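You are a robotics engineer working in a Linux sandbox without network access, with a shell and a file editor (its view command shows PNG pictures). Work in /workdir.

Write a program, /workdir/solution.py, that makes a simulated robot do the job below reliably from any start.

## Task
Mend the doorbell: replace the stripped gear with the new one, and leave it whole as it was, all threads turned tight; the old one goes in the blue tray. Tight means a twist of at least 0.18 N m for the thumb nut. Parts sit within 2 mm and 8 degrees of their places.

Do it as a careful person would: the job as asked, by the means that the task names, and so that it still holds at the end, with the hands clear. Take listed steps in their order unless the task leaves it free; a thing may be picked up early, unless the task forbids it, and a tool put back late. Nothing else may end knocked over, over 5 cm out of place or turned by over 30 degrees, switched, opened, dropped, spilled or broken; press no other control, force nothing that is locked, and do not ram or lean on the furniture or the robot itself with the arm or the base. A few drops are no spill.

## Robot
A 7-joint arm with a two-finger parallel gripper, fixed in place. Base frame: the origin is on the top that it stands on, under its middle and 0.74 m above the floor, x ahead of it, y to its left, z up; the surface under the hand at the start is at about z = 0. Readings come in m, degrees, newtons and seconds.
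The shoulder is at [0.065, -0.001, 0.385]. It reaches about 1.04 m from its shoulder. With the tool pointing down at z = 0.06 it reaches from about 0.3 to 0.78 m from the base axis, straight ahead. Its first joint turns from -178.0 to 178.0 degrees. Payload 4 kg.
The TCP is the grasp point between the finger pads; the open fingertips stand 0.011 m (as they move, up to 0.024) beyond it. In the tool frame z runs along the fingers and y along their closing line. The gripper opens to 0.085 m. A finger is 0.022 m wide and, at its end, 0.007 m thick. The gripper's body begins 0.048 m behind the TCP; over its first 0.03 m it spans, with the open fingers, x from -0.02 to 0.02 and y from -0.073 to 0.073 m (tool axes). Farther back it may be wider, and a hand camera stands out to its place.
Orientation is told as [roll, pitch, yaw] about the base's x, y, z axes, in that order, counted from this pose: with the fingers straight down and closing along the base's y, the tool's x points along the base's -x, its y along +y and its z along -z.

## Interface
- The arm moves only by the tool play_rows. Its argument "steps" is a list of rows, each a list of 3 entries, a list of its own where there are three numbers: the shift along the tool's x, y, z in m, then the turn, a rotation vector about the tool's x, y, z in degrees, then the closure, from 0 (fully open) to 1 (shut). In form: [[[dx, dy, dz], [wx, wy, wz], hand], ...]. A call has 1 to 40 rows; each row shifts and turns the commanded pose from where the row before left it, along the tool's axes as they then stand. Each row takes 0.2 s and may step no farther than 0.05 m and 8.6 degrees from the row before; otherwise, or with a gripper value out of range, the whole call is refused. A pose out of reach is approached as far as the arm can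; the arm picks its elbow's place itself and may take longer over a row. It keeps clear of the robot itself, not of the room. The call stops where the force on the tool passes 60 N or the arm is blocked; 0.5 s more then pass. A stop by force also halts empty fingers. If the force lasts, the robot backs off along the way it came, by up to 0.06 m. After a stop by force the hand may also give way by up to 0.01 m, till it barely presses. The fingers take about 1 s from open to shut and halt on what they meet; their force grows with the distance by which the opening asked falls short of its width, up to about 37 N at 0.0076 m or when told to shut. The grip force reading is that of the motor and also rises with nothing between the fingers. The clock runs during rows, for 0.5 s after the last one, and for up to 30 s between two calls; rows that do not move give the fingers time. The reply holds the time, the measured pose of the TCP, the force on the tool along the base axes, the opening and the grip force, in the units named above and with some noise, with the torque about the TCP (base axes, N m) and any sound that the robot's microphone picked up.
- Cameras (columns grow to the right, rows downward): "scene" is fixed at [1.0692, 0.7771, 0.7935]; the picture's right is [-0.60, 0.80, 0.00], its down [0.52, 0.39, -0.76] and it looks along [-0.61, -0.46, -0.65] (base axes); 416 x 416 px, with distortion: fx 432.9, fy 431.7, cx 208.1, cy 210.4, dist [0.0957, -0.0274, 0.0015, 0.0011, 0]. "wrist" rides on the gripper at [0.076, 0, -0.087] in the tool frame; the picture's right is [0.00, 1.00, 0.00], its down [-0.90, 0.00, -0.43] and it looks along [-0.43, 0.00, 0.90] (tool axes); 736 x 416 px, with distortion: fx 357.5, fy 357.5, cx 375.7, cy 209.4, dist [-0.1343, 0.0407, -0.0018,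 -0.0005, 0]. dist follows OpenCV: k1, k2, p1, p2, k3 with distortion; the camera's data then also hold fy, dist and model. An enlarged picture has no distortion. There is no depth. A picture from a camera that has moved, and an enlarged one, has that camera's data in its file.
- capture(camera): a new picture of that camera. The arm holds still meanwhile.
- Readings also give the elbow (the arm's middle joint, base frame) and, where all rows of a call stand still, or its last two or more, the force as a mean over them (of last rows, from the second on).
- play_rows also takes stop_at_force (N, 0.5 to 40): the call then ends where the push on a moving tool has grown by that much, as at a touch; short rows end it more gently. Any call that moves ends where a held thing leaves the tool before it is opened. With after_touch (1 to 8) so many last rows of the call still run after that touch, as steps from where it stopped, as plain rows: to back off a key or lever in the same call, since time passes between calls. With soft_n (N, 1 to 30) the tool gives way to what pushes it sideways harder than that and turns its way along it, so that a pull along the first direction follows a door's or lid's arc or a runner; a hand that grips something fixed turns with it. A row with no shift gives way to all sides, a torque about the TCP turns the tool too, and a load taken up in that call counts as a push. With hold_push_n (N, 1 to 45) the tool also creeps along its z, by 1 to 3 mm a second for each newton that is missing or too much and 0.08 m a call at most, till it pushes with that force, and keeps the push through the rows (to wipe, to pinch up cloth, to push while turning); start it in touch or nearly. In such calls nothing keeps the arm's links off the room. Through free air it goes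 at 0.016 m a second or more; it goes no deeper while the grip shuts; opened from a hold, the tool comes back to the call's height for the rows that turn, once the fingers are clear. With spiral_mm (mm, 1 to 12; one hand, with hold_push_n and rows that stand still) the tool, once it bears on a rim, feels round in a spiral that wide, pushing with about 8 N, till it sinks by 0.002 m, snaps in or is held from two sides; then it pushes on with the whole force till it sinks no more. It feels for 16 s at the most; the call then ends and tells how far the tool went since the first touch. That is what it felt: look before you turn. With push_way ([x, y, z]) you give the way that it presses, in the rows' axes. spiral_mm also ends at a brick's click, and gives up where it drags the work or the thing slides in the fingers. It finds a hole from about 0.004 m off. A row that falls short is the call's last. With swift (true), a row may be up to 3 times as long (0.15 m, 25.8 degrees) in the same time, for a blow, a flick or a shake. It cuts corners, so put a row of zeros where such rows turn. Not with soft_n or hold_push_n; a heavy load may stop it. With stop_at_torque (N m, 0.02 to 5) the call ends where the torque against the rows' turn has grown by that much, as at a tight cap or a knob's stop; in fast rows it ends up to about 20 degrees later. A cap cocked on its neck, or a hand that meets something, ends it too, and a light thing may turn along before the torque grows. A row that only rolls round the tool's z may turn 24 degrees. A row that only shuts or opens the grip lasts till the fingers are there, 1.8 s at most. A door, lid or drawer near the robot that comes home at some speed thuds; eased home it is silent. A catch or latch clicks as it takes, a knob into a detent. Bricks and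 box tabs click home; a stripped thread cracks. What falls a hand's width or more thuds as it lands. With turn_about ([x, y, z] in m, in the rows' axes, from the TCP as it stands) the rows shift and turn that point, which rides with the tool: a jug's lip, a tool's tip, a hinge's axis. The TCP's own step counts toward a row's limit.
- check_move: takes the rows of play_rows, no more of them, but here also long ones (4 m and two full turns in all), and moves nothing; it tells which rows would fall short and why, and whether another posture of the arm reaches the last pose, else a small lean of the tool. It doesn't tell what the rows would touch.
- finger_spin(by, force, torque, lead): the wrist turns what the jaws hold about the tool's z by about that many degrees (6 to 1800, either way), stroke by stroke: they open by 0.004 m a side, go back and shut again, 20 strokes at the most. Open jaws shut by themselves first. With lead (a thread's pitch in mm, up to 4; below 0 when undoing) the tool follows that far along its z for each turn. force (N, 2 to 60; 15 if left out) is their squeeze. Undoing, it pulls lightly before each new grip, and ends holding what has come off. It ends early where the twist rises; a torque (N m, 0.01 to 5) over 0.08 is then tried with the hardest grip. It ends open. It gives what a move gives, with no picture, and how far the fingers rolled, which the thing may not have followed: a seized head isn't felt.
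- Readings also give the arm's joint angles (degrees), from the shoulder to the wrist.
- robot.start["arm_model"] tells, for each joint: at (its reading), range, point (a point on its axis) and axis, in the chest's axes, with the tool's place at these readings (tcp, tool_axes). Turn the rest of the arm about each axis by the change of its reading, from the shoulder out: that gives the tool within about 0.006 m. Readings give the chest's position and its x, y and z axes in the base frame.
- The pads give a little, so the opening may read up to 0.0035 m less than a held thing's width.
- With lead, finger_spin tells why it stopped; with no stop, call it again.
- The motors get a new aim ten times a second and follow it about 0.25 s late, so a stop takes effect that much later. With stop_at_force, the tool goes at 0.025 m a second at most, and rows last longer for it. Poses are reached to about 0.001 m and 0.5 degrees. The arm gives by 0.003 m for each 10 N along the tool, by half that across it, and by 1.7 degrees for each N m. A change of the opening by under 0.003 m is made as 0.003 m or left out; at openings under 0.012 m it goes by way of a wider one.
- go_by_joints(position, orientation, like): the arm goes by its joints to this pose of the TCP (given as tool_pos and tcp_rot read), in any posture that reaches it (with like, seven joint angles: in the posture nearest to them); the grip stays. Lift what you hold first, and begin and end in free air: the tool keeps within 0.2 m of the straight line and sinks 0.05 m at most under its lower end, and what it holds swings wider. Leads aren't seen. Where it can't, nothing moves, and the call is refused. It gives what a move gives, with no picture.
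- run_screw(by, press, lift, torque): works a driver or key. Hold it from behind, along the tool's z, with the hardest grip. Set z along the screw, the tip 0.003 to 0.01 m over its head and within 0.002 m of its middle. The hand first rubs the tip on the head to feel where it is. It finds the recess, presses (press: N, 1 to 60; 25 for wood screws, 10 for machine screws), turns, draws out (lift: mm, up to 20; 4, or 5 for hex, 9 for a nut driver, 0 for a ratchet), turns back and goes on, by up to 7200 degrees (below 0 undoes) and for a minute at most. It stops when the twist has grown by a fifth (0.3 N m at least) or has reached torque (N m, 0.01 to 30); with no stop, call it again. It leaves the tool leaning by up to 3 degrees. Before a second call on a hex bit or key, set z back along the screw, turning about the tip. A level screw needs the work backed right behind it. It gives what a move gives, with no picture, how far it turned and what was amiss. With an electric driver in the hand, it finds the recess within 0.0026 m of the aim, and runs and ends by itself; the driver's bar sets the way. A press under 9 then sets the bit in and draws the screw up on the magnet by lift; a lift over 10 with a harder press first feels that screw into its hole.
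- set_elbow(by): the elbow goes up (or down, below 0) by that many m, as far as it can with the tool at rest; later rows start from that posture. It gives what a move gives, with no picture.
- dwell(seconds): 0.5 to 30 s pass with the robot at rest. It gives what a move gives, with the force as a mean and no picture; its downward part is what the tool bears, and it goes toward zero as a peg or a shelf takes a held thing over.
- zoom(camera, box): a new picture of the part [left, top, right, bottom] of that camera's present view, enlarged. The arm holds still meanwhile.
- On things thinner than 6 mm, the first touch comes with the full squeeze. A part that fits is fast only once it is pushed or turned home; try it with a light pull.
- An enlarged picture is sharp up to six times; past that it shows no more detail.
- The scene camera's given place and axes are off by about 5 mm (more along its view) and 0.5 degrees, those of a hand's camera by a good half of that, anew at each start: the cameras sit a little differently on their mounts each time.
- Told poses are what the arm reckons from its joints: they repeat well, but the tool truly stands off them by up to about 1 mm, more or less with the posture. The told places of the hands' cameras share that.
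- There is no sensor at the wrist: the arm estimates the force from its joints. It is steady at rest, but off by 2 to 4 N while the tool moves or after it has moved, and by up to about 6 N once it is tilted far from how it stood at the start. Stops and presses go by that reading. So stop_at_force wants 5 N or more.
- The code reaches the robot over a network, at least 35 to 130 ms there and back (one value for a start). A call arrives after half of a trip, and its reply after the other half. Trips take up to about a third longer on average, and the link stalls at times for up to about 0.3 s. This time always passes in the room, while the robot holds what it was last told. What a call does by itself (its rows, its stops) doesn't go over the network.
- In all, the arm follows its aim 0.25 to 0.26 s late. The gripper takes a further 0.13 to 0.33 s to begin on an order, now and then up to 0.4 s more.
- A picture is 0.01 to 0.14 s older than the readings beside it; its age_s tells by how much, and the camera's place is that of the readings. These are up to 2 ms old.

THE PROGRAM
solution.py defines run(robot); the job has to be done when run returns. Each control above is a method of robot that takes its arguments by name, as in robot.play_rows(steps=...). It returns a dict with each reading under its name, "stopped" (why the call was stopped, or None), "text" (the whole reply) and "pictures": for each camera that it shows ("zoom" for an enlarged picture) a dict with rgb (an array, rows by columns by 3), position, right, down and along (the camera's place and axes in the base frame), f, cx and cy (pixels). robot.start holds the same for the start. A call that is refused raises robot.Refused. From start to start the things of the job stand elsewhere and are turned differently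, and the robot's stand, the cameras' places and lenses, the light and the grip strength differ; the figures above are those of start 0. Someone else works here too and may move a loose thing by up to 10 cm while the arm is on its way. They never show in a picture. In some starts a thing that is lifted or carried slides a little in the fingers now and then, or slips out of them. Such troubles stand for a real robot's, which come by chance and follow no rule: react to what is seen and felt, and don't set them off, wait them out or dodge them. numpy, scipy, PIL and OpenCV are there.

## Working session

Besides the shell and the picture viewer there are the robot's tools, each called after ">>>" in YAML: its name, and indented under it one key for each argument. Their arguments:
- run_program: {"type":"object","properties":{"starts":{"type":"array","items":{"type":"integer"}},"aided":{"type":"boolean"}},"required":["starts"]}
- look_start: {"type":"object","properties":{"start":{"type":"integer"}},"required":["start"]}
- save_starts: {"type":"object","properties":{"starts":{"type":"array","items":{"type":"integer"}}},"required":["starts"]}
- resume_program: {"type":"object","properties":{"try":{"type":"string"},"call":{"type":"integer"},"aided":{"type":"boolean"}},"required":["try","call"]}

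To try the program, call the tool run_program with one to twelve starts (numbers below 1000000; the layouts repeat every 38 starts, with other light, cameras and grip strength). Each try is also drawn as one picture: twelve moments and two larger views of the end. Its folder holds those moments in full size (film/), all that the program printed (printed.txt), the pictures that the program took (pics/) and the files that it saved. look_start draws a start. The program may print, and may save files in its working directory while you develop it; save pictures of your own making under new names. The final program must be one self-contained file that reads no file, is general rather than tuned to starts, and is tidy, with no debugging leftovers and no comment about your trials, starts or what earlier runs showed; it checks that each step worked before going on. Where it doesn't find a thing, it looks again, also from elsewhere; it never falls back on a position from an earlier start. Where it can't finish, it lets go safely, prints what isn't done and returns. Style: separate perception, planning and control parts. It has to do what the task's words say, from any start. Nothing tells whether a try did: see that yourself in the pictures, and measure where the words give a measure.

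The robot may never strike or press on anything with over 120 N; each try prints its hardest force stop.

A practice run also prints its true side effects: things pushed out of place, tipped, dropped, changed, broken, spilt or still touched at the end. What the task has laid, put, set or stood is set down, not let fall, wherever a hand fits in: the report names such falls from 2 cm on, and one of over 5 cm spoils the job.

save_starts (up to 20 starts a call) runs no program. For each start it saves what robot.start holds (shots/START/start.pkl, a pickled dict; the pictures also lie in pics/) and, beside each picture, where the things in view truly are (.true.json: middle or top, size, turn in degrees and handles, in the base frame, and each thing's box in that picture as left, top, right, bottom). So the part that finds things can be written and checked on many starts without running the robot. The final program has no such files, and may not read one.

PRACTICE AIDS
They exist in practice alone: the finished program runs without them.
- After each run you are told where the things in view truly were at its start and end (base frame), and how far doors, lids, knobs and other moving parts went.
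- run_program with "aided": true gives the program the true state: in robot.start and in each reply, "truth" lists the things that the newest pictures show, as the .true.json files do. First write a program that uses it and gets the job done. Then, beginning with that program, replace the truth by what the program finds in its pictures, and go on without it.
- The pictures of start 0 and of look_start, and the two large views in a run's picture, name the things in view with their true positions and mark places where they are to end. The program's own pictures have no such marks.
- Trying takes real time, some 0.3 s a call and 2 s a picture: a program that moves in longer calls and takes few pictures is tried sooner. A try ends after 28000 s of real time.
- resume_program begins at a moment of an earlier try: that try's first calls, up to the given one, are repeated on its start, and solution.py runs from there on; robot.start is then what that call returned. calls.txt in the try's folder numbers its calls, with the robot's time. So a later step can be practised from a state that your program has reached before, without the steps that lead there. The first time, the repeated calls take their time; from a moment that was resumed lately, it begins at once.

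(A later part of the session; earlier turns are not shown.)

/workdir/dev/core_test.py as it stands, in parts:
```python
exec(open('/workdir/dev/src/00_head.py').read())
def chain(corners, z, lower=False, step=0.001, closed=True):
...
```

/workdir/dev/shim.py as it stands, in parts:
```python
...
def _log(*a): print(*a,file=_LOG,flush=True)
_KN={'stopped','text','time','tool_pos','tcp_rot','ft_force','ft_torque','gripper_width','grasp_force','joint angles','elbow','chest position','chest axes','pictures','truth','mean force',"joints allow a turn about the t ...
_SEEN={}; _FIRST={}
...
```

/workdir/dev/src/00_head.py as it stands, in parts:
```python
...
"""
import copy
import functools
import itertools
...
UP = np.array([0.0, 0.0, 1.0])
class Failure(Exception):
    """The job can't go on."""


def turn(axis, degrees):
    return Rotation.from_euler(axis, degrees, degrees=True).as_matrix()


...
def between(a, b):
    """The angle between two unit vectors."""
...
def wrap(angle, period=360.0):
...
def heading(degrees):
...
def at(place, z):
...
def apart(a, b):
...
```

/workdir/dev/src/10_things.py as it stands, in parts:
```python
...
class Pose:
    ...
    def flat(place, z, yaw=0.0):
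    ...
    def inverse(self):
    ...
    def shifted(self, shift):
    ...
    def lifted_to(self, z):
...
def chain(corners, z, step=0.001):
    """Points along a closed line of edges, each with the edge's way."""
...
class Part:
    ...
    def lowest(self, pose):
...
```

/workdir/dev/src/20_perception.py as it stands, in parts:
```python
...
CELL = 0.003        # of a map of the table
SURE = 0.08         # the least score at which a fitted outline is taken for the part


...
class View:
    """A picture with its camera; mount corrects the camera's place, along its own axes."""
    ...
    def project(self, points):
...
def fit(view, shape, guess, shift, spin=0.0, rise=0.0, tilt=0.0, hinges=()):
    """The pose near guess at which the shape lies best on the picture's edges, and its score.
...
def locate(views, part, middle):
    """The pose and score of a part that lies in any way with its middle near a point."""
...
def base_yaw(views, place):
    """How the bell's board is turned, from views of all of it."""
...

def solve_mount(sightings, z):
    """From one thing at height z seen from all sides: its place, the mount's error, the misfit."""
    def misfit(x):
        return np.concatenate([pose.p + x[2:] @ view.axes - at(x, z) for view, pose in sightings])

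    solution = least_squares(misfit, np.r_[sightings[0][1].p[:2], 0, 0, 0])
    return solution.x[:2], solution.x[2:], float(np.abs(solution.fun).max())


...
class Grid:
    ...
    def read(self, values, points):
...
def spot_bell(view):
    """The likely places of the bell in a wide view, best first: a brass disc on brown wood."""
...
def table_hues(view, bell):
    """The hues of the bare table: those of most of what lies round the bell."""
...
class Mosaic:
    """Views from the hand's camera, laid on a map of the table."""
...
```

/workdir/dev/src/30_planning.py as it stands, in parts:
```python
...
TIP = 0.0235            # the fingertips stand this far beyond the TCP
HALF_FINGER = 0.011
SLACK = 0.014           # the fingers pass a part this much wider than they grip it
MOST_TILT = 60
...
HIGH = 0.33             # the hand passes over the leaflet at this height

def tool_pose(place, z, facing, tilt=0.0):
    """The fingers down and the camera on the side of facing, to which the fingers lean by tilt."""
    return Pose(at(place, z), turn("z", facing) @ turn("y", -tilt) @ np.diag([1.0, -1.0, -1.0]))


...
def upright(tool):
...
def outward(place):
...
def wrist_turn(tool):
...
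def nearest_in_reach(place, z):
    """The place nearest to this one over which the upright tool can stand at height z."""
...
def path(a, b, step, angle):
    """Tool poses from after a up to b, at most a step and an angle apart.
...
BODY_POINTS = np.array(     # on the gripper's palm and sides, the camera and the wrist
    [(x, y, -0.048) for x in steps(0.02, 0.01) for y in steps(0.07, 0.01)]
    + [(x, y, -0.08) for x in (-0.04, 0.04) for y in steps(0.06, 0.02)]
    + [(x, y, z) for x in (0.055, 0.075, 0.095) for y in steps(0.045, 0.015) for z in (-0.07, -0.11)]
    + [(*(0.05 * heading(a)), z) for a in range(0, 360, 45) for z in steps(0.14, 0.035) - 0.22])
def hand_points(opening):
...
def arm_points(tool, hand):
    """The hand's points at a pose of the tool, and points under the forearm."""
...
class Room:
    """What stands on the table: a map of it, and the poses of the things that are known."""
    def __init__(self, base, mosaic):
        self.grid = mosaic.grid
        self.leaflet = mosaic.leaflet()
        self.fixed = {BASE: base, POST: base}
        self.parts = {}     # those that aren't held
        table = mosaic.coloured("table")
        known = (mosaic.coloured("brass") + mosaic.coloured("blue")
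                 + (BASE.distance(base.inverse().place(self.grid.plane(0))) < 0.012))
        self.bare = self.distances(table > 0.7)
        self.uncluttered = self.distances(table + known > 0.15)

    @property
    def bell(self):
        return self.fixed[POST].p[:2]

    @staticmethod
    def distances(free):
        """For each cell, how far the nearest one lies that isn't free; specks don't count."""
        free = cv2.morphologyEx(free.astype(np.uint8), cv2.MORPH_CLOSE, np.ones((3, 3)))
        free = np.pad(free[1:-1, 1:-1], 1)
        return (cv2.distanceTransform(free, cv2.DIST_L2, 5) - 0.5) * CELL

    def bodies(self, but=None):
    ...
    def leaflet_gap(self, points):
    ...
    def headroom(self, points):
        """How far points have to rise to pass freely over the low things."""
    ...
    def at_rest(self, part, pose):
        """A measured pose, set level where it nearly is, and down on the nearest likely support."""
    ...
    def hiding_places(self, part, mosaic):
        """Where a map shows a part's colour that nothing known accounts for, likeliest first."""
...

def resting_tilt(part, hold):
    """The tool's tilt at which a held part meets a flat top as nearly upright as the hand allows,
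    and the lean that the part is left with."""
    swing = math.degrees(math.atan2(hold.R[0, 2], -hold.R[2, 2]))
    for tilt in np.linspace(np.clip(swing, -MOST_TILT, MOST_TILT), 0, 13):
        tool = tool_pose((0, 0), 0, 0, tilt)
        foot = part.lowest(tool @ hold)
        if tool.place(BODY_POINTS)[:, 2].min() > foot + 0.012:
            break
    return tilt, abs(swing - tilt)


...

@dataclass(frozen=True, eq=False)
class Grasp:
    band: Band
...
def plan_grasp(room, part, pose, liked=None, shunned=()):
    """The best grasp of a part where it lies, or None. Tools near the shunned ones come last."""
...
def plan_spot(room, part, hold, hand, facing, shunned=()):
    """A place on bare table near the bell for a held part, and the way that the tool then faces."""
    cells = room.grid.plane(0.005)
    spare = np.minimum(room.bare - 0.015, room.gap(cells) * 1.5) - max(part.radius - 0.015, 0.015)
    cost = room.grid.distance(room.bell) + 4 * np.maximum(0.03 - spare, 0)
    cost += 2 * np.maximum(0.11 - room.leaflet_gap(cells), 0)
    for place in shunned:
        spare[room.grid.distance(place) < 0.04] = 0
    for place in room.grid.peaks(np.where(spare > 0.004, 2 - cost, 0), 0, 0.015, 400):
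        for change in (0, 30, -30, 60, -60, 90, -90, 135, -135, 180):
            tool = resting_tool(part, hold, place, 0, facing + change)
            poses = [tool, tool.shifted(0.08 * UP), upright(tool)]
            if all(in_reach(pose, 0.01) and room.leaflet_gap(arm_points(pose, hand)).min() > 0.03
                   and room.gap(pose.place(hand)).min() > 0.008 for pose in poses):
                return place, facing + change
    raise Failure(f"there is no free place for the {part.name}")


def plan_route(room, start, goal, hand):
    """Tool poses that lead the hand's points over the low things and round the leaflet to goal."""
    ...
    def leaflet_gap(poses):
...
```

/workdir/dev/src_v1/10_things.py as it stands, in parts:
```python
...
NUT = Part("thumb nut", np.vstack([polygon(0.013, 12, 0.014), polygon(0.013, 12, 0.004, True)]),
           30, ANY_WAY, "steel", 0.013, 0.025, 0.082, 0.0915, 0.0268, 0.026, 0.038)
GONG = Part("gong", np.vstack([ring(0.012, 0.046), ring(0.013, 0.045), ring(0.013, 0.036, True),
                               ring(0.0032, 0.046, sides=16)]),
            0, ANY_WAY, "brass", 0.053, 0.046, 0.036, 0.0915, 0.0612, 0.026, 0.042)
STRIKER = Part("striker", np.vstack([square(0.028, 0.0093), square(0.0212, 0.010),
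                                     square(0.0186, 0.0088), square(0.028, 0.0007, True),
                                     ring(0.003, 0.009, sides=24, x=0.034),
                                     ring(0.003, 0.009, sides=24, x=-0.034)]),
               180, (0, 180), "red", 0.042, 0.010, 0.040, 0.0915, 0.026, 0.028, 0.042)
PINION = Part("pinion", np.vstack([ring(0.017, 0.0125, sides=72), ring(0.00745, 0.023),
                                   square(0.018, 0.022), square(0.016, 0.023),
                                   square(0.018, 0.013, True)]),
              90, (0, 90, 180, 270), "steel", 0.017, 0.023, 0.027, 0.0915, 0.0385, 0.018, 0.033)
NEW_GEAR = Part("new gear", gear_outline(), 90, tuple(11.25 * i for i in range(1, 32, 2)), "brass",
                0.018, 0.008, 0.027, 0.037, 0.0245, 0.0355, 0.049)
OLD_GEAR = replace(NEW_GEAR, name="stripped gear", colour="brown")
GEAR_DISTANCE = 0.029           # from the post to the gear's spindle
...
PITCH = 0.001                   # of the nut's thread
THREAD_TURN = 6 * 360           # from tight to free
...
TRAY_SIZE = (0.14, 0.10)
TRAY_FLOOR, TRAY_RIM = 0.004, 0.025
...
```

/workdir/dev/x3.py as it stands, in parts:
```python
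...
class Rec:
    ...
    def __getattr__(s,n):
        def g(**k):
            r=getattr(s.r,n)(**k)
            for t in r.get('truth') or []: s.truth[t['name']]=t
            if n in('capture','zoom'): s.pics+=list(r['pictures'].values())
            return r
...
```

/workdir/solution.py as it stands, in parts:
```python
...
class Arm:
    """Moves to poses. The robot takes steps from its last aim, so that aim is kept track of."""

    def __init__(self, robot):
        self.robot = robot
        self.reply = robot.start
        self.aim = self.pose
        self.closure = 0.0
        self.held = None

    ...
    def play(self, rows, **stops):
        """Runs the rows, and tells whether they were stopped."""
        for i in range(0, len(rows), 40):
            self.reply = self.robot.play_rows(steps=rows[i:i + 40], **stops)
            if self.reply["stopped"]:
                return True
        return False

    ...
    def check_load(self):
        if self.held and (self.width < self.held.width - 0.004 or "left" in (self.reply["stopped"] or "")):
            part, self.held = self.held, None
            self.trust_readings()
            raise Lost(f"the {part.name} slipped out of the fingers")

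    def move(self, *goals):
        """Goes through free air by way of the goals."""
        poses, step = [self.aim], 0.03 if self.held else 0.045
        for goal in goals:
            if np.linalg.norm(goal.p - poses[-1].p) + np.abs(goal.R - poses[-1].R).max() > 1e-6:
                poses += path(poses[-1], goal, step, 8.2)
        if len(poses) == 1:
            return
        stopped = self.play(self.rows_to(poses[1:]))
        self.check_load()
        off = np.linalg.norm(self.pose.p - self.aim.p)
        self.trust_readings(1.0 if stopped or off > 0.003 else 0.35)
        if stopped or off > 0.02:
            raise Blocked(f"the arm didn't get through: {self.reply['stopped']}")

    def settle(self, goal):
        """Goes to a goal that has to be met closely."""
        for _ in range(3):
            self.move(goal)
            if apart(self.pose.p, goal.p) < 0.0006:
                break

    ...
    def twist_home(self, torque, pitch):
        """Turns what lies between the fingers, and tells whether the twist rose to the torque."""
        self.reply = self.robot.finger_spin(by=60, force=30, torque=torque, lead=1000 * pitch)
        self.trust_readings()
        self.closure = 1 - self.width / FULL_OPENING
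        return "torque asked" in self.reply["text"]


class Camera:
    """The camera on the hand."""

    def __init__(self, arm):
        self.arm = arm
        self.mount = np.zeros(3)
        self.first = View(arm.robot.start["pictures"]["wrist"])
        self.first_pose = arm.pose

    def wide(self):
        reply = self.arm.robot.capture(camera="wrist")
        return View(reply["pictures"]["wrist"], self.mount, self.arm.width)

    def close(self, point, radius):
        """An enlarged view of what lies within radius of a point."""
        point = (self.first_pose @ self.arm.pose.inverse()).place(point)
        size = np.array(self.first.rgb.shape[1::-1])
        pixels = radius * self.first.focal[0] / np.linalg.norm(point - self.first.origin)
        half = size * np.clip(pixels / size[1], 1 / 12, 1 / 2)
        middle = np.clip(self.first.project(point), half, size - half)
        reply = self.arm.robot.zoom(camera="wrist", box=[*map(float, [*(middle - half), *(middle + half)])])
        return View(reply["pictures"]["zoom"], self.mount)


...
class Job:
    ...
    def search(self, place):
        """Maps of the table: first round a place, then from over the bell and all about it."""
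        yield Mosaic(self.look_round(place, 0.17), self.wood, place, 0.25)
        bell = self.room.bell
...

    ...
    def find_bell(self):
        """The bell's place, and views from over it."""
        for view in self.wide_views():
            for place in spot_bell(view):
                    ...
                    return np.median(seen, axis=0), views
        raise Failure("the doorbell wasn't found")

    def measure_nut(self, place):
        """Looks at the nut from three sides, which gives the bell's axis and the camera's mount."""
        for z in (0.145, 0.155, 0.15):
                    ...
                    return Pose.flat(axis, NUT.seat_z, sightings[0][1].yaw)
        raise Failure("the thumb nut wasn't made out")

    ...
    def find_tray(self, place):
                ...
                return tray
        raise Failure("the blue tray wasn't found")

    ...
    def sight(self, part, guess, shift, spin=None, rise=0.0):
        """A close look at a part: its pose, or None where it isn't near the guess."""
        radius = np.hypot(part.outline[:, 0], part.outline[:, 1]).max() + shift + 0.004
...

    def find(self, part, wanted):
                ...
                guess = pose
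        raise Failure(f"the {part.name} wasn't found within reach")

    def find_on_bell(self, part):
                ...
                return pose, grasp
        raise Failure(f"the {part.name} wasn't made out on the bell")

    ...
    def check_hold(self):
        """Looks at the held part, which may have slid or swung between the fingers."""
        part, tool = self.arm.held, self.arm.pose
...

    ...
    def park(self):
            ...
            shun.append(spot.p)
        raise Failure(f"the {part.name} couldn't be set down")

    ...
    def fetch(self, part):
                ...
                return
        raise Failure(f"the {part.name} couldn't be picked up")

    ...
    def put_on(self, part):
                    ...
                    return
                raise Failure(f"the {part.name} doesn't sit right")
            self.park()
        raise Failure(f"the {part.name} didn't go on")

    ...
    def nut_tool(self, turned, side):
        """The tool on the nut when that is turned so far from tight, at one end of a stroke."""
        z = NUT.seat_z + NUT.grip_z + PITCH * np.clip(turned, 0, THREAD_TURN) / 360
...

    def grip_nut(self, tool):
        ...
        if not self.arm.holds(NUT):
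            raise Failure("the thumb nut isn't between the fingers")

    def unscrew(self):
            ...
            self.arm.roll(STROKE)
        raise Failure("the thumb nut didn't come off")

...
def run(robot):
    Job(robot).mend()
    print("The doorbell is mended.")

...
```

```bash
cd /workdir && python - <<'E'
p='/workdir/dev/src/30_planning.py'; s=open(p).read()
a=s.index('def resting_tilt'); b=s.index('@dataclass(frozen=True, eq=False)\nclass Grasp')
s=s[:a]+'''def footing(part, hold, tool):
    """The height of what meets the ground first: the held part or a fingertip."""
    tips = tool.place(np.array([(x, 0, TIP) for x in (-HALF_FINGER, HALF_FINGER)]))
    return min(part.lowest(tool @ hold), tips[:, 2].min())


def resting_tilt(part, hold):
    """The tool's tilt that sets a held part down most nearly upright, and the part's lean then."""
    swing = math.degrees(math.atan2(hold.R[0, 2], -hold.R[2, 2]))
    for tilt in np.linspace(np.clip(swing, -MOST_TILT, MOST_TILT), 0, 13):
        tool = tool_pose((0, 0), 0, 0, tilt)
        if tool.place(BODY_POINTS)[:, 2].min() > footing(part, hold, tool) + 0.012:
            break
    return tilt, abs(swing - tilt)


def resting_tool(part, hold, spot, facing):
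    """The tool's pose at which a held part stands on a spot."""
    tool = tool_pose((0, 0), 0, facing, resting_tilt(part, hold)[0])
    return tool.shifted(spot - at(part.middle(tool @ hold), footing(part, hold, tool)))


'''+s[b:]
s=s.replace('''    """A place on bare table near the bell for a held part, and the way that the tool then faces."""''','''    """A spot on bare table near the bell for a held part, and the way that the tool then faces."""''')
s=s.replace('''            tool = resting_tool(part, hold, place, 0, facing + change)''','''            tool = resting_tool(part, hold, at(place, 0), facing + change)''')
s=s.replace("return place, facing + change","return at(place, 0), facing + change")
open(p,'w').write(s)
E
cat > dev/src/40_control.py <<'E'
# ---------------------------------------------------------------------------------------------
# Control
# ---------------------------------------------------------------------------------------------

FULL_OPENING = 0.085


def reported_pose(reply):
    R = Rotation.from_euler("xyz", reply["tcp_rot"], degrees=True).as_matrix()
    return Pose(np.array(reply["tool_pos"], float), R @ np.diag([-1.0, 1.0, -1.0]))


class Arm:
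    """Moves to poses. The robot takes steps from its last aim, so that aim is kept track of."""

    def __init__(self, robot):
        self.robot = robot
        self.reply = robot.start
        self.aim = self.pose
        self.closure = 0.0
        self.held = None        # the part in the fingers
        self.hold = None        # its pose in the tool's frame
        self.held_width = 0.0

    @property
    def pose(self):
        return reported_pose(self.reply)

    @property
    def width(self):
        return self.reply["gripper_width"]

    @property
    def carried(self):
        return self.pose @ self.hold

    def trust_readings(self, weight=1.0):
        pose = self.pose
        error = Rotation.from_matrix(self.aim.R.T @ pose.R).as_rotvec()
        self.aim = Pose(self.aim.p + weight * (pose.p - self.aim.p),
                        self.aim.R @ Rotation.from_rotvec(weight * error).as_matrix())

    def take(self, part, hold):
        self.held, self.hold, self.held_width = part, hold, self.width

    def check_load(self):
        gone = "left the tool" in (self.reply["stopped"] or "")
        if self.held and (gone or self.width < self.held_width - 0.004):
            part, self.held = self.held, None
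            self.trust_readings()
            raise Mishap(f"the {part.name} slipped out of the fingers")

    def play(self, rows, **stops):
        """Runs the rows, and tells whether they were stopped."""
        for i in range(0, len(rows), 40):
            self.reply = self.robot.play_rows(steps=rows[i:i + 40], **stops)
            self.check_load()
            if self.reply["stopped"]:
                return True
        return False

    def rows_to(self, poses):
        rows = []
        for pose in poses:
            step = self.aim.inverse() @ pose
            twist = Rotation.from_matrix(step.R).as_rotvec(degrees=True)
            rows.append([step.p.tolist(), twist.tolist(), self.closure])
            self.aim = pose
        return rows

    def move(self, *goals):
        """Goes through free air by way of the goals."""
        poses, step = [self.aim], 0.02 if self.held else 0.045
        for goal in goals:
            if np.linalg.norm(goal.p - poses[-1].p) + np.abs(goal.R - poses[-1].R).max() > 1e-6:
                poses += path(poses[-1], goal, step, 8.2)
        if len(poses) == 1:
            return
        stopped = self.play(self.rows_to(poses[1:]))
        off = np.linalg.norm(self.pose.p - self.aim.p)
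        self.trust_readings(1.0 if stopped or off > 0.003 else 0.35)
        if stopped or off > 0.02:
            raise Mishap("the arm didn't get through")

    def settle(self, goal):
        """Goes to a goal that has to be met closely."""
        for _ in range(3):
            self.move(goal)
            if apart(self.pose.p, goal.p) < 0.0006:
                break

    def feel(self, way, goal, force, beyond=0.0):
        """Feels its way straight on till it is level with goal, or that far beyond it.

        Gives how far short of goal it ended. A touch that comes early is tried a second time.
        """
        for _ in range(2):
            end = self.aim.shifted(way * (way @ (goal.p - self.aim.p) + beyond))
            stopped = self.play(self.rows_to(path(self.aim, end, 0.004, 8)), stop_at_force=force)
            short = way @ (goal.p - self.pose.p)
            if stopped:
                self.aim = self.aim.shifted(way * (way @ (self.pose.p - self.aim.p)))
            if not stopped or short < 0.002:
                break
        return short

    def roll(self, degrees):
        """Turns the tool about its own z."""
        count = math.ceil(abs(degrees) / 23)
        self.aim = Pose(self.aim.p, self.aim.R @ turn("z", degrees))
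        if self.play([[[0, 0, 0], [0, 0, degrees / count], self.closure]] * count):
            self.trust_readings()

    def open(self, width):
        self.held = None
        if self.closure != 1 - width / FULL_OPENING:
            self.closure = 1 - width / FULL_OPENING
            self.play([[[0, 0, 0], [0, 0, 0], self.closure]])

    def shut(self, width):
        """Shuts the fingers, and tells whether they met something of this width."""
        self.closure = 1.0
        self.play([[[0, 0, 0], [0, 0, 0], self.closure]])
        return -0.0045 < self.width - width < 0.003

    def twist_home(self, torque, pitch):
        """Turns what lies between the fingers, and tells whether the twist rose to the torque."""
        self.reply = self.robot.finger_spin(by=60, force=60, torque=torque, lead=1000 * pitch)
        self.trust_readings()
        self.closure = 1 - self.width / FULL_OPENING
        return "torque asked" in self.reply["text"]


class Camera:
    """The camera on the hand."""

    def __init__(self, arm):
        self.arm = arm
        self.mount = np.zeros(3)
        self.first = View(arm.robot.start["pictures"]["wrist"])
        self.first_pose = arm.pose

    def wide(self):
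        reply = self.arm.robot.capture(camera="wrist")
        return View(reply["pictures"]["wrist"], self.mount, self.arm.width)

    def close(self, point, radius):
        """An enlarged view of what lies within radius of a point."""
        point = (self.first_pose @ self.arm.pose.inverse()).place(point)
        size = np.array(self.first.rgb.shape[1::-1])
        pixels = radius * self.first.focal[0] / np.linalg.norm(point - self.first.origin)
        half = size * np.clip(pixels / size[1], 1 / 12, 1 / 2)
        middle = np.clip(self.first.project(point), half, size - half)
        box = np.r_[middle - half, middle + half].tolist()
        return View(self.arm.robot.zoom(camera="wrist", box=box)["pictures"]["zoom"], self.mount)


E
cat > dev/src/50_job.py <<'E'
# ---------------------------------------------------------------------------------------------
# The job
# ---------------------------------------------------------------------------------------------

TIGHT = 0.25        # N m, with a margin over what is asked
STROKE = 250        # of the wrist, in turning the nut
NUT_BAND = NUT.bands[0]
NUT_GRIP_Z = NUT_BAND.z - NUT_BAND.depth + TIP      # of the TCP over the nut's foot
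THREAD_END = NUT.seat_z + PITCH * THREAD_TURN / 360
NUDGES = ((0, 0, 0), (0, 0, 0), (0.001, 0, 2), (-0.001, 0, -2), (0, 0.001, -4), (0, -0.001, 4))


class Job:
    def __init__(self, robot):
        self.robot = robot
        self.arm = Arm(robot)
        self.camera = Camera(self.arm)
        self.room = None
        self.wood = None        # the hues of the table
        self.seats = {}         # for each part, its pose on the bell
        self.grips = {}         # and the grip at which it was taken from there

    # Getting about

    def hand(self):
        """Points on the hand and on what it holds, in the tool's frame."""
        load = [self.arm.hold.place(self.arm.held.shape.hull)] if self.arm.held else []
        return np.vstack([hand_points(self.arm.width), *load])

    def travel(self, goal):
        if self.room is None:
            self.arm.move(self.arm.aim.lifted_to(max(HIGH, self.arm.aim.p[2])), goal)
        else:
            self.arm.move(*plan_route(self.room, self.arm.aim, goal, self.hand()))

    def way_out(self, tool):
        return UP if self.arm.held else -tool.R[:, 2]

    def over(self, tool):
        """The pose on the way out from this one at which the hand is free to move about."""
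        way = self.way_out(tool)
        return tool.shifted(way * max(0.03, self.room.headroom(tool.place(self.hand())) / way[2]))

    def rise(self):
        self.arm.move(self.over(self.arm.aim))

    def stances(self, place, lowest, turns):
        """Takes the hand round over a place, higher up where the leaflet is in the way."""
        side = 1 if wrist_turn(self.arm.aim) > 0 else -1
        for angle in turns:
            for z in np.linspace(lowest, HIGH, 7):
                near = nearest_in_reach(place, z)
                tool = tool_pose(near, z, outward(near) + side * angle)
                if z == HIGH or self.room.leaflet_gap(arm_points(tool, self.hand())).min() > 0.025:
                    break
            self.travel(tool)
            yield

    def look_round(self, place, z=HIGH, turns=(144, 72, 0, -72, -144)):
        if not self.arm.held:
            self.arm.open(FULL_OPENING)
        return [self.camera.wide() for _ in self.stances(place, z, turns)]

    def search(self, place):
        """Maps of the table: first round a place, then from over the bell and all about it."""
        yield Mosaic(self.look_round(place, 0.17), self.wood, place, 0.25)
        bell = self.room.bell
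        for centre in [bell] + [bell + 0.2 * heading(outward(bell) + a) for a in (90, -90, 180)]:
            yield Mosaic(self.look_round(centre), self.wood, centre, 0.45)

    # Learning where things are

    def wide_views(self):
        yield View(self.robot.start["pictures"]["scene"])
        for angle in (0, 40, -40, 80, -80):
            yield from self.look_round(0.55 * heading(angle), turns=(60, -60))
            yield View(self.robot.capture(camera="scene")["pictures"]["scene"])

    def find_bell(self):
        """The bell's place, and views from over it."""
        for view in self.wide_views():
            for place in spot_bell(view):
                views = self.look_round(place)
                seen = [p for view in views for p in spot_bell(view) if apart(p, place) < 0.08]
                if len(seen) >= 3:
                    return np.median(seen, axis=0), views
        raise Failure("the doorbell wasn't found")

    def measure_nut(self, place):
        """Looks at the nut from three sides, which gives the bell's axis and the camera's mount."""
        guess = Pose.flat(place, NUT.seat_z)
        for z in (0.145, 0.155, 0.15):
            views = [self.camera.close(NUT.middle(guess), 0.032)
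                     for _ in self.stances(place, z, (STROKE / 2, 0, -STROKE / 2))]
            poses, scores = zip(*(fit(view, NUT.shape, guess, 0.014, 15, 0.01) for view in views))
            axis, mount, misfit = solve_mount(views, poses, NUT.seat_z)
            if min(scores) > SURE and misfit < 0.0015:
                self.camera.mount = mount
                return Pose.flat(axis, NUT.seat_z, poses[0].yaw)
        raise Failure("the thumb nut wasn't made out")

    def find_tray(self, mosaics):
        for mosaic in mosaics:
            tray, score = mosaic.tray()
            if score > 0.5:
                self.room.fixed[TRAY] = tray
                return tray
        raise Failure("the blue tray wasn't found")

    def survey(self):
        bell, views = self.find_bell()
        self.wood = np.median([table_hues(view, bell) for view in views], axis=0)
        overview = Mosaic(views, self.wood, bell, 0.45)
        self.room = Room(Pose.flat(bell, 0, base_yaw(views, bell)), overview)
        self.find_tray(itertools.chain([overview], self.search(bell)))
        nut = self.measure_nut(bell)
        self.room.centre_bell(nut)
        self.seats[NUT] = nut.lifted_to(THREAD_END)
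        for pose in self.discover(NEW_GEAR, itertools.chain([overview], self.search(bell))):
            if plan_grasp(self.room, NEW_GEAR, pose):
                self.room.parts[NEW_GEAR] = pose
                return
        raise Failure("the new gear wasn't found within reach")

    def discover(self, part, mosaics):
        """Looks closely wherever the maps show a part's colour; gives the poses that it finds."""
        for mosaic in mosaics:
            for point in self.room.hiding_places(part, mosaic):
                views = [self.camera.close(point + 0.01 * UP, part.shape.radius + 0.02)
                         for _ in self.stances(point, 0.15, (120, 0, -120))]
                pose, score = max((locate(views, part, point + rise * UP) for rise in (0.005, 0.022)),
                                  key=lambda entry: entry[1])
                if score > SURE_OF_STRAY:
                    yield self.room.at_rest(part, pose)

    def guesses(self, part):
        """Where a part may lie: first where it was last seen, then wherever a search finds it."""
        last = self.room.parts.pop(part, None)
        if last:
            yield last
        yield from self.discover(part, self.search((last or self.arm.aim).p))

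    def sight(self, part, guess, shift, spin, rise=0.0):
        """A close look at a part: its pose, or None where it isn't near the guess."""
        view = self.camera.close(part.middle(guess), part.radius + shift + 0.005)
        pose, score = fit(view, part.shape, guess, shift, min(spin, part.symmetry / 2), rise)
        return pose if score > SURE else None

    def first_sight(self, part):
        """The pose of the part that is now the topmost on the bell."""
        bell, yaw = self.room.bell, self.room.fixed[BASE].yaw
        for angle in (0, 60, -60):
            self.travel(self.over(tool_pose(bell, part.seat_z + TIP, outward(bell) + angle)))
            self.arm.open(part.bands[0].width + SLACK)
            if part is OLD_GEAR:
                view = self.camera.close(at(bell, part.seat_z), GEAR_DISTANCE + 0.024)
                guesses = [Pose.flat(bell + GEAR_DISTANCE * heading(side), part.seat_z, side)
                           for side in yaw + np.arange(0, 360, 90)]
                pose, score = max((fit(view, part.shape, guess, 0.005, 10) for guess in guesses),
                                  key=lambda entry: entry[1])
                pose = pose if score > SURE else None
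            else:
                pose = self.sight(part, Pose.flat(bell, part.seat_z, yaw), 0.003, 180)
            if pose:
                return pose
        raise Failure(f"the {part.name} wasn't made out on the bell")

    def find(self, part, shunned):
        """Brings the open hand over a part; gives the part's pose and how to grasp it."""
        for guess in self.guesses(part):
            grasp = plan_grasp(self.room, part, guess, self.grips.get(part), shunned)
            if grasp is None:
                continue
            self.room.parts[part] = guess
            self.travel(self.over(grasp.tool(guess)))
            self.arm.open(grasp.band.width + SLACK)
            pose = self.sight(part, guess, 0.006, 9)
            if pose:
                self.room.parts[part] = pose
                return pose, grasp
            del self.room.parts[part]
        raise Failure(f"the {part.name} wasn't found within reach")

    def check_hold(self):
        """Looks at the held part, which may have slid or swung between the fingers."""
        part, tool, guess = self.arm.held, self.arm.pose, self.arm.carried
        view = self.camera.close(part.middle(guess), part.radius + 0.01)
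        spin = min(14, part.symmetry / 2)
        pose, score = fit(view, part.shape, guess, 0.006, spin, 0.008, 12, [tool.R[:, 1]])
        if score < SURE:
            return
        if between(pose.R[:, 2], guess.R[:, 2]) < 2.5:
            R = guess.R @ turn("z", (guess.inverse() @ pose).yaw)
            level = Pose(part.middle(pose) - R @ part.shape.middle, R)
            slid = abs(level.p[2] - guess.p[2]) > 0.001
            pose, _ = fit(view, part.shape, level if slid else level.lifted_to(guess.p[2]),
                          0.002, min(spin, 2), 0.002 * slid)
        self.arm.hold = tool.inverse() @ pose

    # Handling

    def let_go(self):
        self.arm.open(min(FULL_OPENING, max(self.arm.width + SLACK, 0.03)))

    def pick(self, part, pose, grasp):
        """Comes down on a part, grips it and lifts it; tells whether that worked."""
        tool = grasp.tool(pose)
        way = tool.R[:, 2]
        self.arm.settle(tool.shifted(way * (way @ (self.arm.aim.p - tool.p))))
        if self.arm.feel(way, tool, 8) > 0.003:
            return False
        if self.arm.shut(grasp.band.width):
            seen = self.sight(part, pose, 0.004, 14)
            if seen or not grasp.plain:
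                if part not in self.grips:
                    self.seats[part], self.grips[part] = seen or pose, grasp.grip
                self.arm.take(part, self.arm.pose.inverse() @ seen if seen else grasp.hold)
                del self.room.parts[part]
                if self.arm.feel(UP, self.over(self.arm.aim), 12) < 0.003:
                    return True
                self.arm.feel(-UP, tool, 8)
                self.room.parts[part] = pose
        self.arm.open(grasp.band.width + SLACK)
        return False

    def fetch(self, part):
        """Picks a part up squarely; where that can't be done, it is first shifted or righted."""
        if self.arm.held:
            self.park()
        shunned = []
        for _ in range(8):
            pose, grasp = self.find(part, shunned)
            if not self.pick(part, pose, grasp):
                self.rise()
                shunned.append(grasp.tool(pose))
                if len(shunned) % 2 == 0:
                    del self.room.parts[part]
            elif grasp.plain and pose.lean < 1:
                return
            else:
                self.park()
        raise Failure(f"the {part.name} couldn't be picked up")

    def release(self, pose):
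        """Lets go of the held part; gives its pose as it is then seen, if that is near this one."""
        part = self.arm.held
        self.let_go()
        self.room.parts[part] = pose
        self.rise()
        return self.sight(part, pose, 0.005, 10, 0.008)

    def set_down(self, spot, facing):
        """Sets the held part on a spot, and tells whether it met the ground there."""
        part = self.arm.held
        self.travel(self.over(resting_tool(part, self.arm.hold, spot, facing)))
        self.check_hold()
        tool = resting_tool(part, self.arm.hold, spot, facing)
        self.arm.move(tool.lifted_to(self.arm.aim.p[2]))
        if not -0.007 < self.arm.feel(-UP, tool, 6, 0.009) < 0.005:
            self.rise()
            return False
        pose = self.arm.carried
        if not self.release(Pose.flat(part.middle(pose), spot[2], pose.yaw)):
            del self.room.parts[part]
        return True

    def park(self):
        part, shunned = self.arm.held, []
        for _ in range(4):
            spot, facing = plan_spot(self.room, part, self.arm.hold, hand_points(self.arm.width),
                                     self.arm.aim.yaw, shunned)
            if self.set_down(spot, facing):
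                return
            shunned.append(spot)
        raise Failure(f"the {part.name} couldn't be set down")

    def slide_on(self, seat):
        """Lowers the held part to a seat; where it doesn't go on, it is laid aside again."""
        part = self.arm.held
        self.travel(self.over(seat @ self.arm.hold.inverse()))
        for x, y, yaw in NUDGES:
            self.check_hold()
            tool = Pose.flat(seat.p[:2] + (x, y), seat.p[2], seat.yaw + yaw) @ self.arm.hold.inverse()
            above = tool.shifted((part.clear_z + 0.006 - seat.p[2]) * UP)
            self.arm.move(above.lifted_to(self.arm.aim.p[2]))
            self.arm.settle(above)
            if self.arm.feel(-UP, tool, 8, 0.004) < 0.002:
                return
            self.arm.feel(UP, above, 12)
        self.park()
        raise Mishap(f"the {part.name} didn't go on")

    # The nut

    def nut_tool(self, turned, side):
        """The tool on the nut when that is turned so far from tight, at one end of a stroke."""
        z = NUT.seat_z + NUT_GRIP_Z + PITCH * np.clip(turned, 0, THREAD_TURN) / 360
        return tool_pose(self.room.bell, z, outward(self.room.bell) + side * STROKE / 2)

    def grip_nut(self, tool):
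        self.arm.move(tool)
        if not self.arm.shut(NUT_BAND.width):
            raise Mishap("the thumb nut isn't between the fingers")

    def unscrew(self):
        tool = self.nut_tool(0, -1)
        self.travel(self.over(tool))
        self.arm.open(NUT_BAND.width + SLACK)
        self.arm.feel(-UP, tool, 8)
        for turned in range(STROKE, 2 * THREAD_TURN, STROKE):
            self.grip_nut(self.nut_tool(turned - STROKE, -1))
            self.arm.roll(-STROKE)
            tool = self.nut_tool(turned, 1)
            if turned > THREAD_TURN:
                self.arm.move(tool)
                if self.arm.feel(UP, tool.shifted(0.008 * UP), 7) < 0.002:
                    self.arm.take(NUT, tool_pose((0, 0), NUT_GRIP_Z, 15).inverse())
                    self.grips[NUT] = None
                    del self.room.parts[NUT]
                    return
                self.arm.move(tool)
            self.arm.open(NUT_BAND.width + SLACK)
            self.arm.roll(STROKE)
        raise Failure("the thumb nut didn't come off")

    def start_nut(self):
        """Sets the held nut on the end of the thread and gives it its first stroke."""
        bell, yaw = self.room.bell, self.nut_tool(0, 1).yaw - self.arm.hold.inverse().yaw
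        self.slide_on(Pose.flat(bell, THREAD_END, yaw))
        pressed = self.arm.carried.p[2] - 0.001
        self.arm.move(*(Pose.flat(bell, pressed - PITCH * a / 360, yaw - a) @ self.arm.hold.inverse()
                        for a in np.linspace(0, STROKE, 33)))
        self.room.parts[NUT] = self.arm.carried

    def run_down(self, turned):
        """Turns the nut home from so far out and on, and tells whether it then bears the twist."""
        opening = NUT_BAND.width + SLACK
        while turned > -120:
            self.arm.open(opening)
            self.arm.move(self.nut_tool(turned, -1))
            self.arm.roll(-STROKE)
            self.grip_nut(self.nut_tool(turned, 1))
            self.arm.roll(STROKE)
            turned -= STROKE
        self.arm.open(opening)
        self.arm.move(self.nut_tool(0, 0))
        return self.arm.twist_home(TIGHT, PITCH)

    # The steps, each for one part

    def take_off(self, part):
        """Ends with the part in the fingers."""
        if part is NUT and part not in self.grips:
            return self.unscrew()
        if part not in self.seats:
            self.seats[part] = self.room.parts[part] = self.first_sight(part)
        self.fetch(part)

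    def lay_aside(self, part):
        self.take_off(part)
        self.park()
        if part not in self.room.parts:
            raise Mishap(f"the {part.name} doesn't lie where it was set down")

    def look_at_tray(self):
        """The tray's pose as seen from over it."""
        tray = self.room.fixed[TRAY]
        for _ in range(4):
            turns = [wrap(tray.yaw + 90 - outward(tray.p), 180)]
            self.travel(tool_pose(tray.p, 0.15, outward(tray.p) + turns[0]))
            here = Mosaic([self.camera.wide()], self.wood, tray.p, 0.25)
            last, tray = tray, self.find_tray(itertools.chain([here], self.search(tray.p)))
            if apart(last.p, tray.p) < 0.02:
                return tray
        raise Failure("the blue tray doesn't stay in its place")

    def scrap(self, part):
        self.take_off(part)
        self.room.fixed[SPINDLE] = self.seats[part].lifted_to(0)
        self.seats[NEW_GEAR], self.grips[NEW_GEAR] = self.seats[part], self.grips[part]
        tray = self.look_at_tray()
        if self.set_down(at(tray.p, TRAY_FLOOR), self.arm.aim.yaw) and part in self.room.parts:
            place = self.look_at_tray().inverse().place(self.room.parts[part].p)
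            if (np.abs(place[:2]) < np.array(TRAY_SIZE) / 2 - part.radius).all():
                return
        raise Mishap(f"the {part.name} doesn't lie in the tray")

    def put_on(self, part):
        """The part is turned so that the hand stands much as it did in taking it off."""
        self.fetch(part)
        seat = self.seats[part]
        change = self.grips[part] - self.arm.hold.inverse().yaw
        change -= wrap(change, part.symmetry) if part.symmetry else 0
        seat = Pose.flat(seat.p, part.seat_z, seat.yaw + change)
        self.slide_on(seat)
        pose = self.release(seat)
        if not pose or np.linalg.norm(pose.p - seat.p) > 0.0022 or abs(wrap(pose.yaw - seat.yaw)) > 7:
            raise Mishap(f"the {part.name} doesn't sit right")

    def screw_on(self, part):
        self.fetch(part)
        self.start_nut()
        tight = any(self.run_down(turned) for turned in (THREAD_TURN - STROKE, 0, 0, 0))
        self.arm.open(NUT_BAND.width + SLACK)
        self.rise()
        seat = Pose.flat(self.room.bell, part.seat_z)
        pose = self.sight(part, seat, 0.004, 15, 0.008)
        if not (tight and pose and np.linalg.norm(pose.p - seat.p) < 0.0022):
            raise Mishap(f"the {part.name} isn't tight")

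    def persist(self, step, part):
        """Does a step, and begins it anew after a mishap."""
        for _ in range(5):
            try:
                return step(part)
            except Mishap as mishap:
                print(f"Trying again, as {mishap}.")
                self.recover(part)
        return step(part)

    def recover(self, part):
        """Frees the hand. A part that was lost over its seat is first looked for there."""
        if not self.arm.held:
            self.let_go()
            seat = self.seats.get(part)
            if seat and apart(self.arm.pose.p, seat.p) < 0.01:
                self.room.parts.setdefault(part, seat)
        self.arm.feel(UP, self.over(upright(self.arm.aim)), 20)

    def withdraw(self):
        """Sets down what is held, and takes the open hand up and away."""
        if self.room is None:
            return
        if self.arm.held:
            with contextlib.suppress(Failure):
                self.park()
        if self.arm.held:
            self.arm.feel(-UP, self.arm.aim.lifted_to(0), 6)
        self.let_go()
        self.arm.feel(UP, self.over(upright(self.arm.aim)), 20)
        self.arm.move(self.arm.aim.lifted_to(max(0.22, self.arm.aim.p[2])))


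def run(robot):
    job = Job(robot)
    undone = [("take off", job.lay_aside, part) for part in (NUT, GONG, STRIKER, PINION)]
    undone += [("lay in the tray", job.scrap, OLD_GEAR)]
    undone += [("put on", job.put_on, part) for part in (NEW_GEAR, PINION, STRIKER, GONG)]
    undone += [("screw on", job.screw_on, NUT)]
    try:
        job.survey()
        while undone:
            job.persist(*undone[0][1:])
            undone.pop(0)
        print("The doorbell is mended.")
    except (Failure, robot.Refused) as failure:
        print(f"Stopped, as {failure}. Not done:",
              "; ".join(f"{words} the {part.name}" for words, _, part in undone))
    with contextlib.suppress(Failure, robot.Refused):
        job.withdraw()
E
python - <<'E'
p='/workdir/dev/src/00_head.py'; s=open(p).read()
s=s.replace("import copy\n","import contextlib\nimport copy\n")
s=s.replace('''    """The job can't go on."""
''','''    """The job can't go on."""


class Mishap(Failure):
    """A step went wrong, but may be tried again."""
''')
open(p,'w').write(s)
p='/workdir/dev/src/20_perception.py'; s=open(p).read()
s=s.replace('''SURE = 0.08         # the least score at which a fitted outline is taken for the part
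''','''SURE = 0.075        # the least score at which a fitted outline is taken for the part
SURE_OF_STRAY = 0.1     # and where it may lie in any way
''')
s=s.replace('''def solve_mount(sightings, z):''','''def solve_mount(views, poses, z):''')
s=s.replace('''        return np.concatenate([pose.p + x[2:] @ view.axes - at(x, z) for view, pose in sightings])

    solution = least_squares(misfit, np.r_[sightings[0][1].p[:2], 0, 0, 0])''','''        return np.ravel([pose.p + x[2:] @ view.axes - at(x, z) for view, pose in zip(views, poses)])

    solution = least_squares(misfit, np.r_[poses[0].p[:2], 0, 0, 0])''')
open(p,'w').write(s)
p='/workdir/dev/src/30_planning.py'; s=open(p).read()
s=s.replace('''        self.fixed = {BASE: base, POST: base}
        self.parts = {}     # those that aren't held
''','''        self.fixed = {BASE: base}
        self.parts = {}     # those that aren't held
        self.centre_bell(base.lifted_to(NUT.seat_z))
''')
s=s.replace('''    @property
    def bell(self):
        return self.fixed[POST].p[:2]
''','''    def centre_bell(self, nut):
        """Puts the whole bell under its nut."""
        self.bell = nut.p[:2]
        self.fixed[BASE] = self.fixed[POST] = base = Pose(at(nut.p, 0), self.fixed[BASE].R)
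        self.parts.update({part: base.lifted_to(part.seat_z) for part in (GONG, PINION)})
        self.parts[NUT] = nut
''')
open(p,'w').write(s)
E
dev/build.sh
```

```text
1648 solution.py
```

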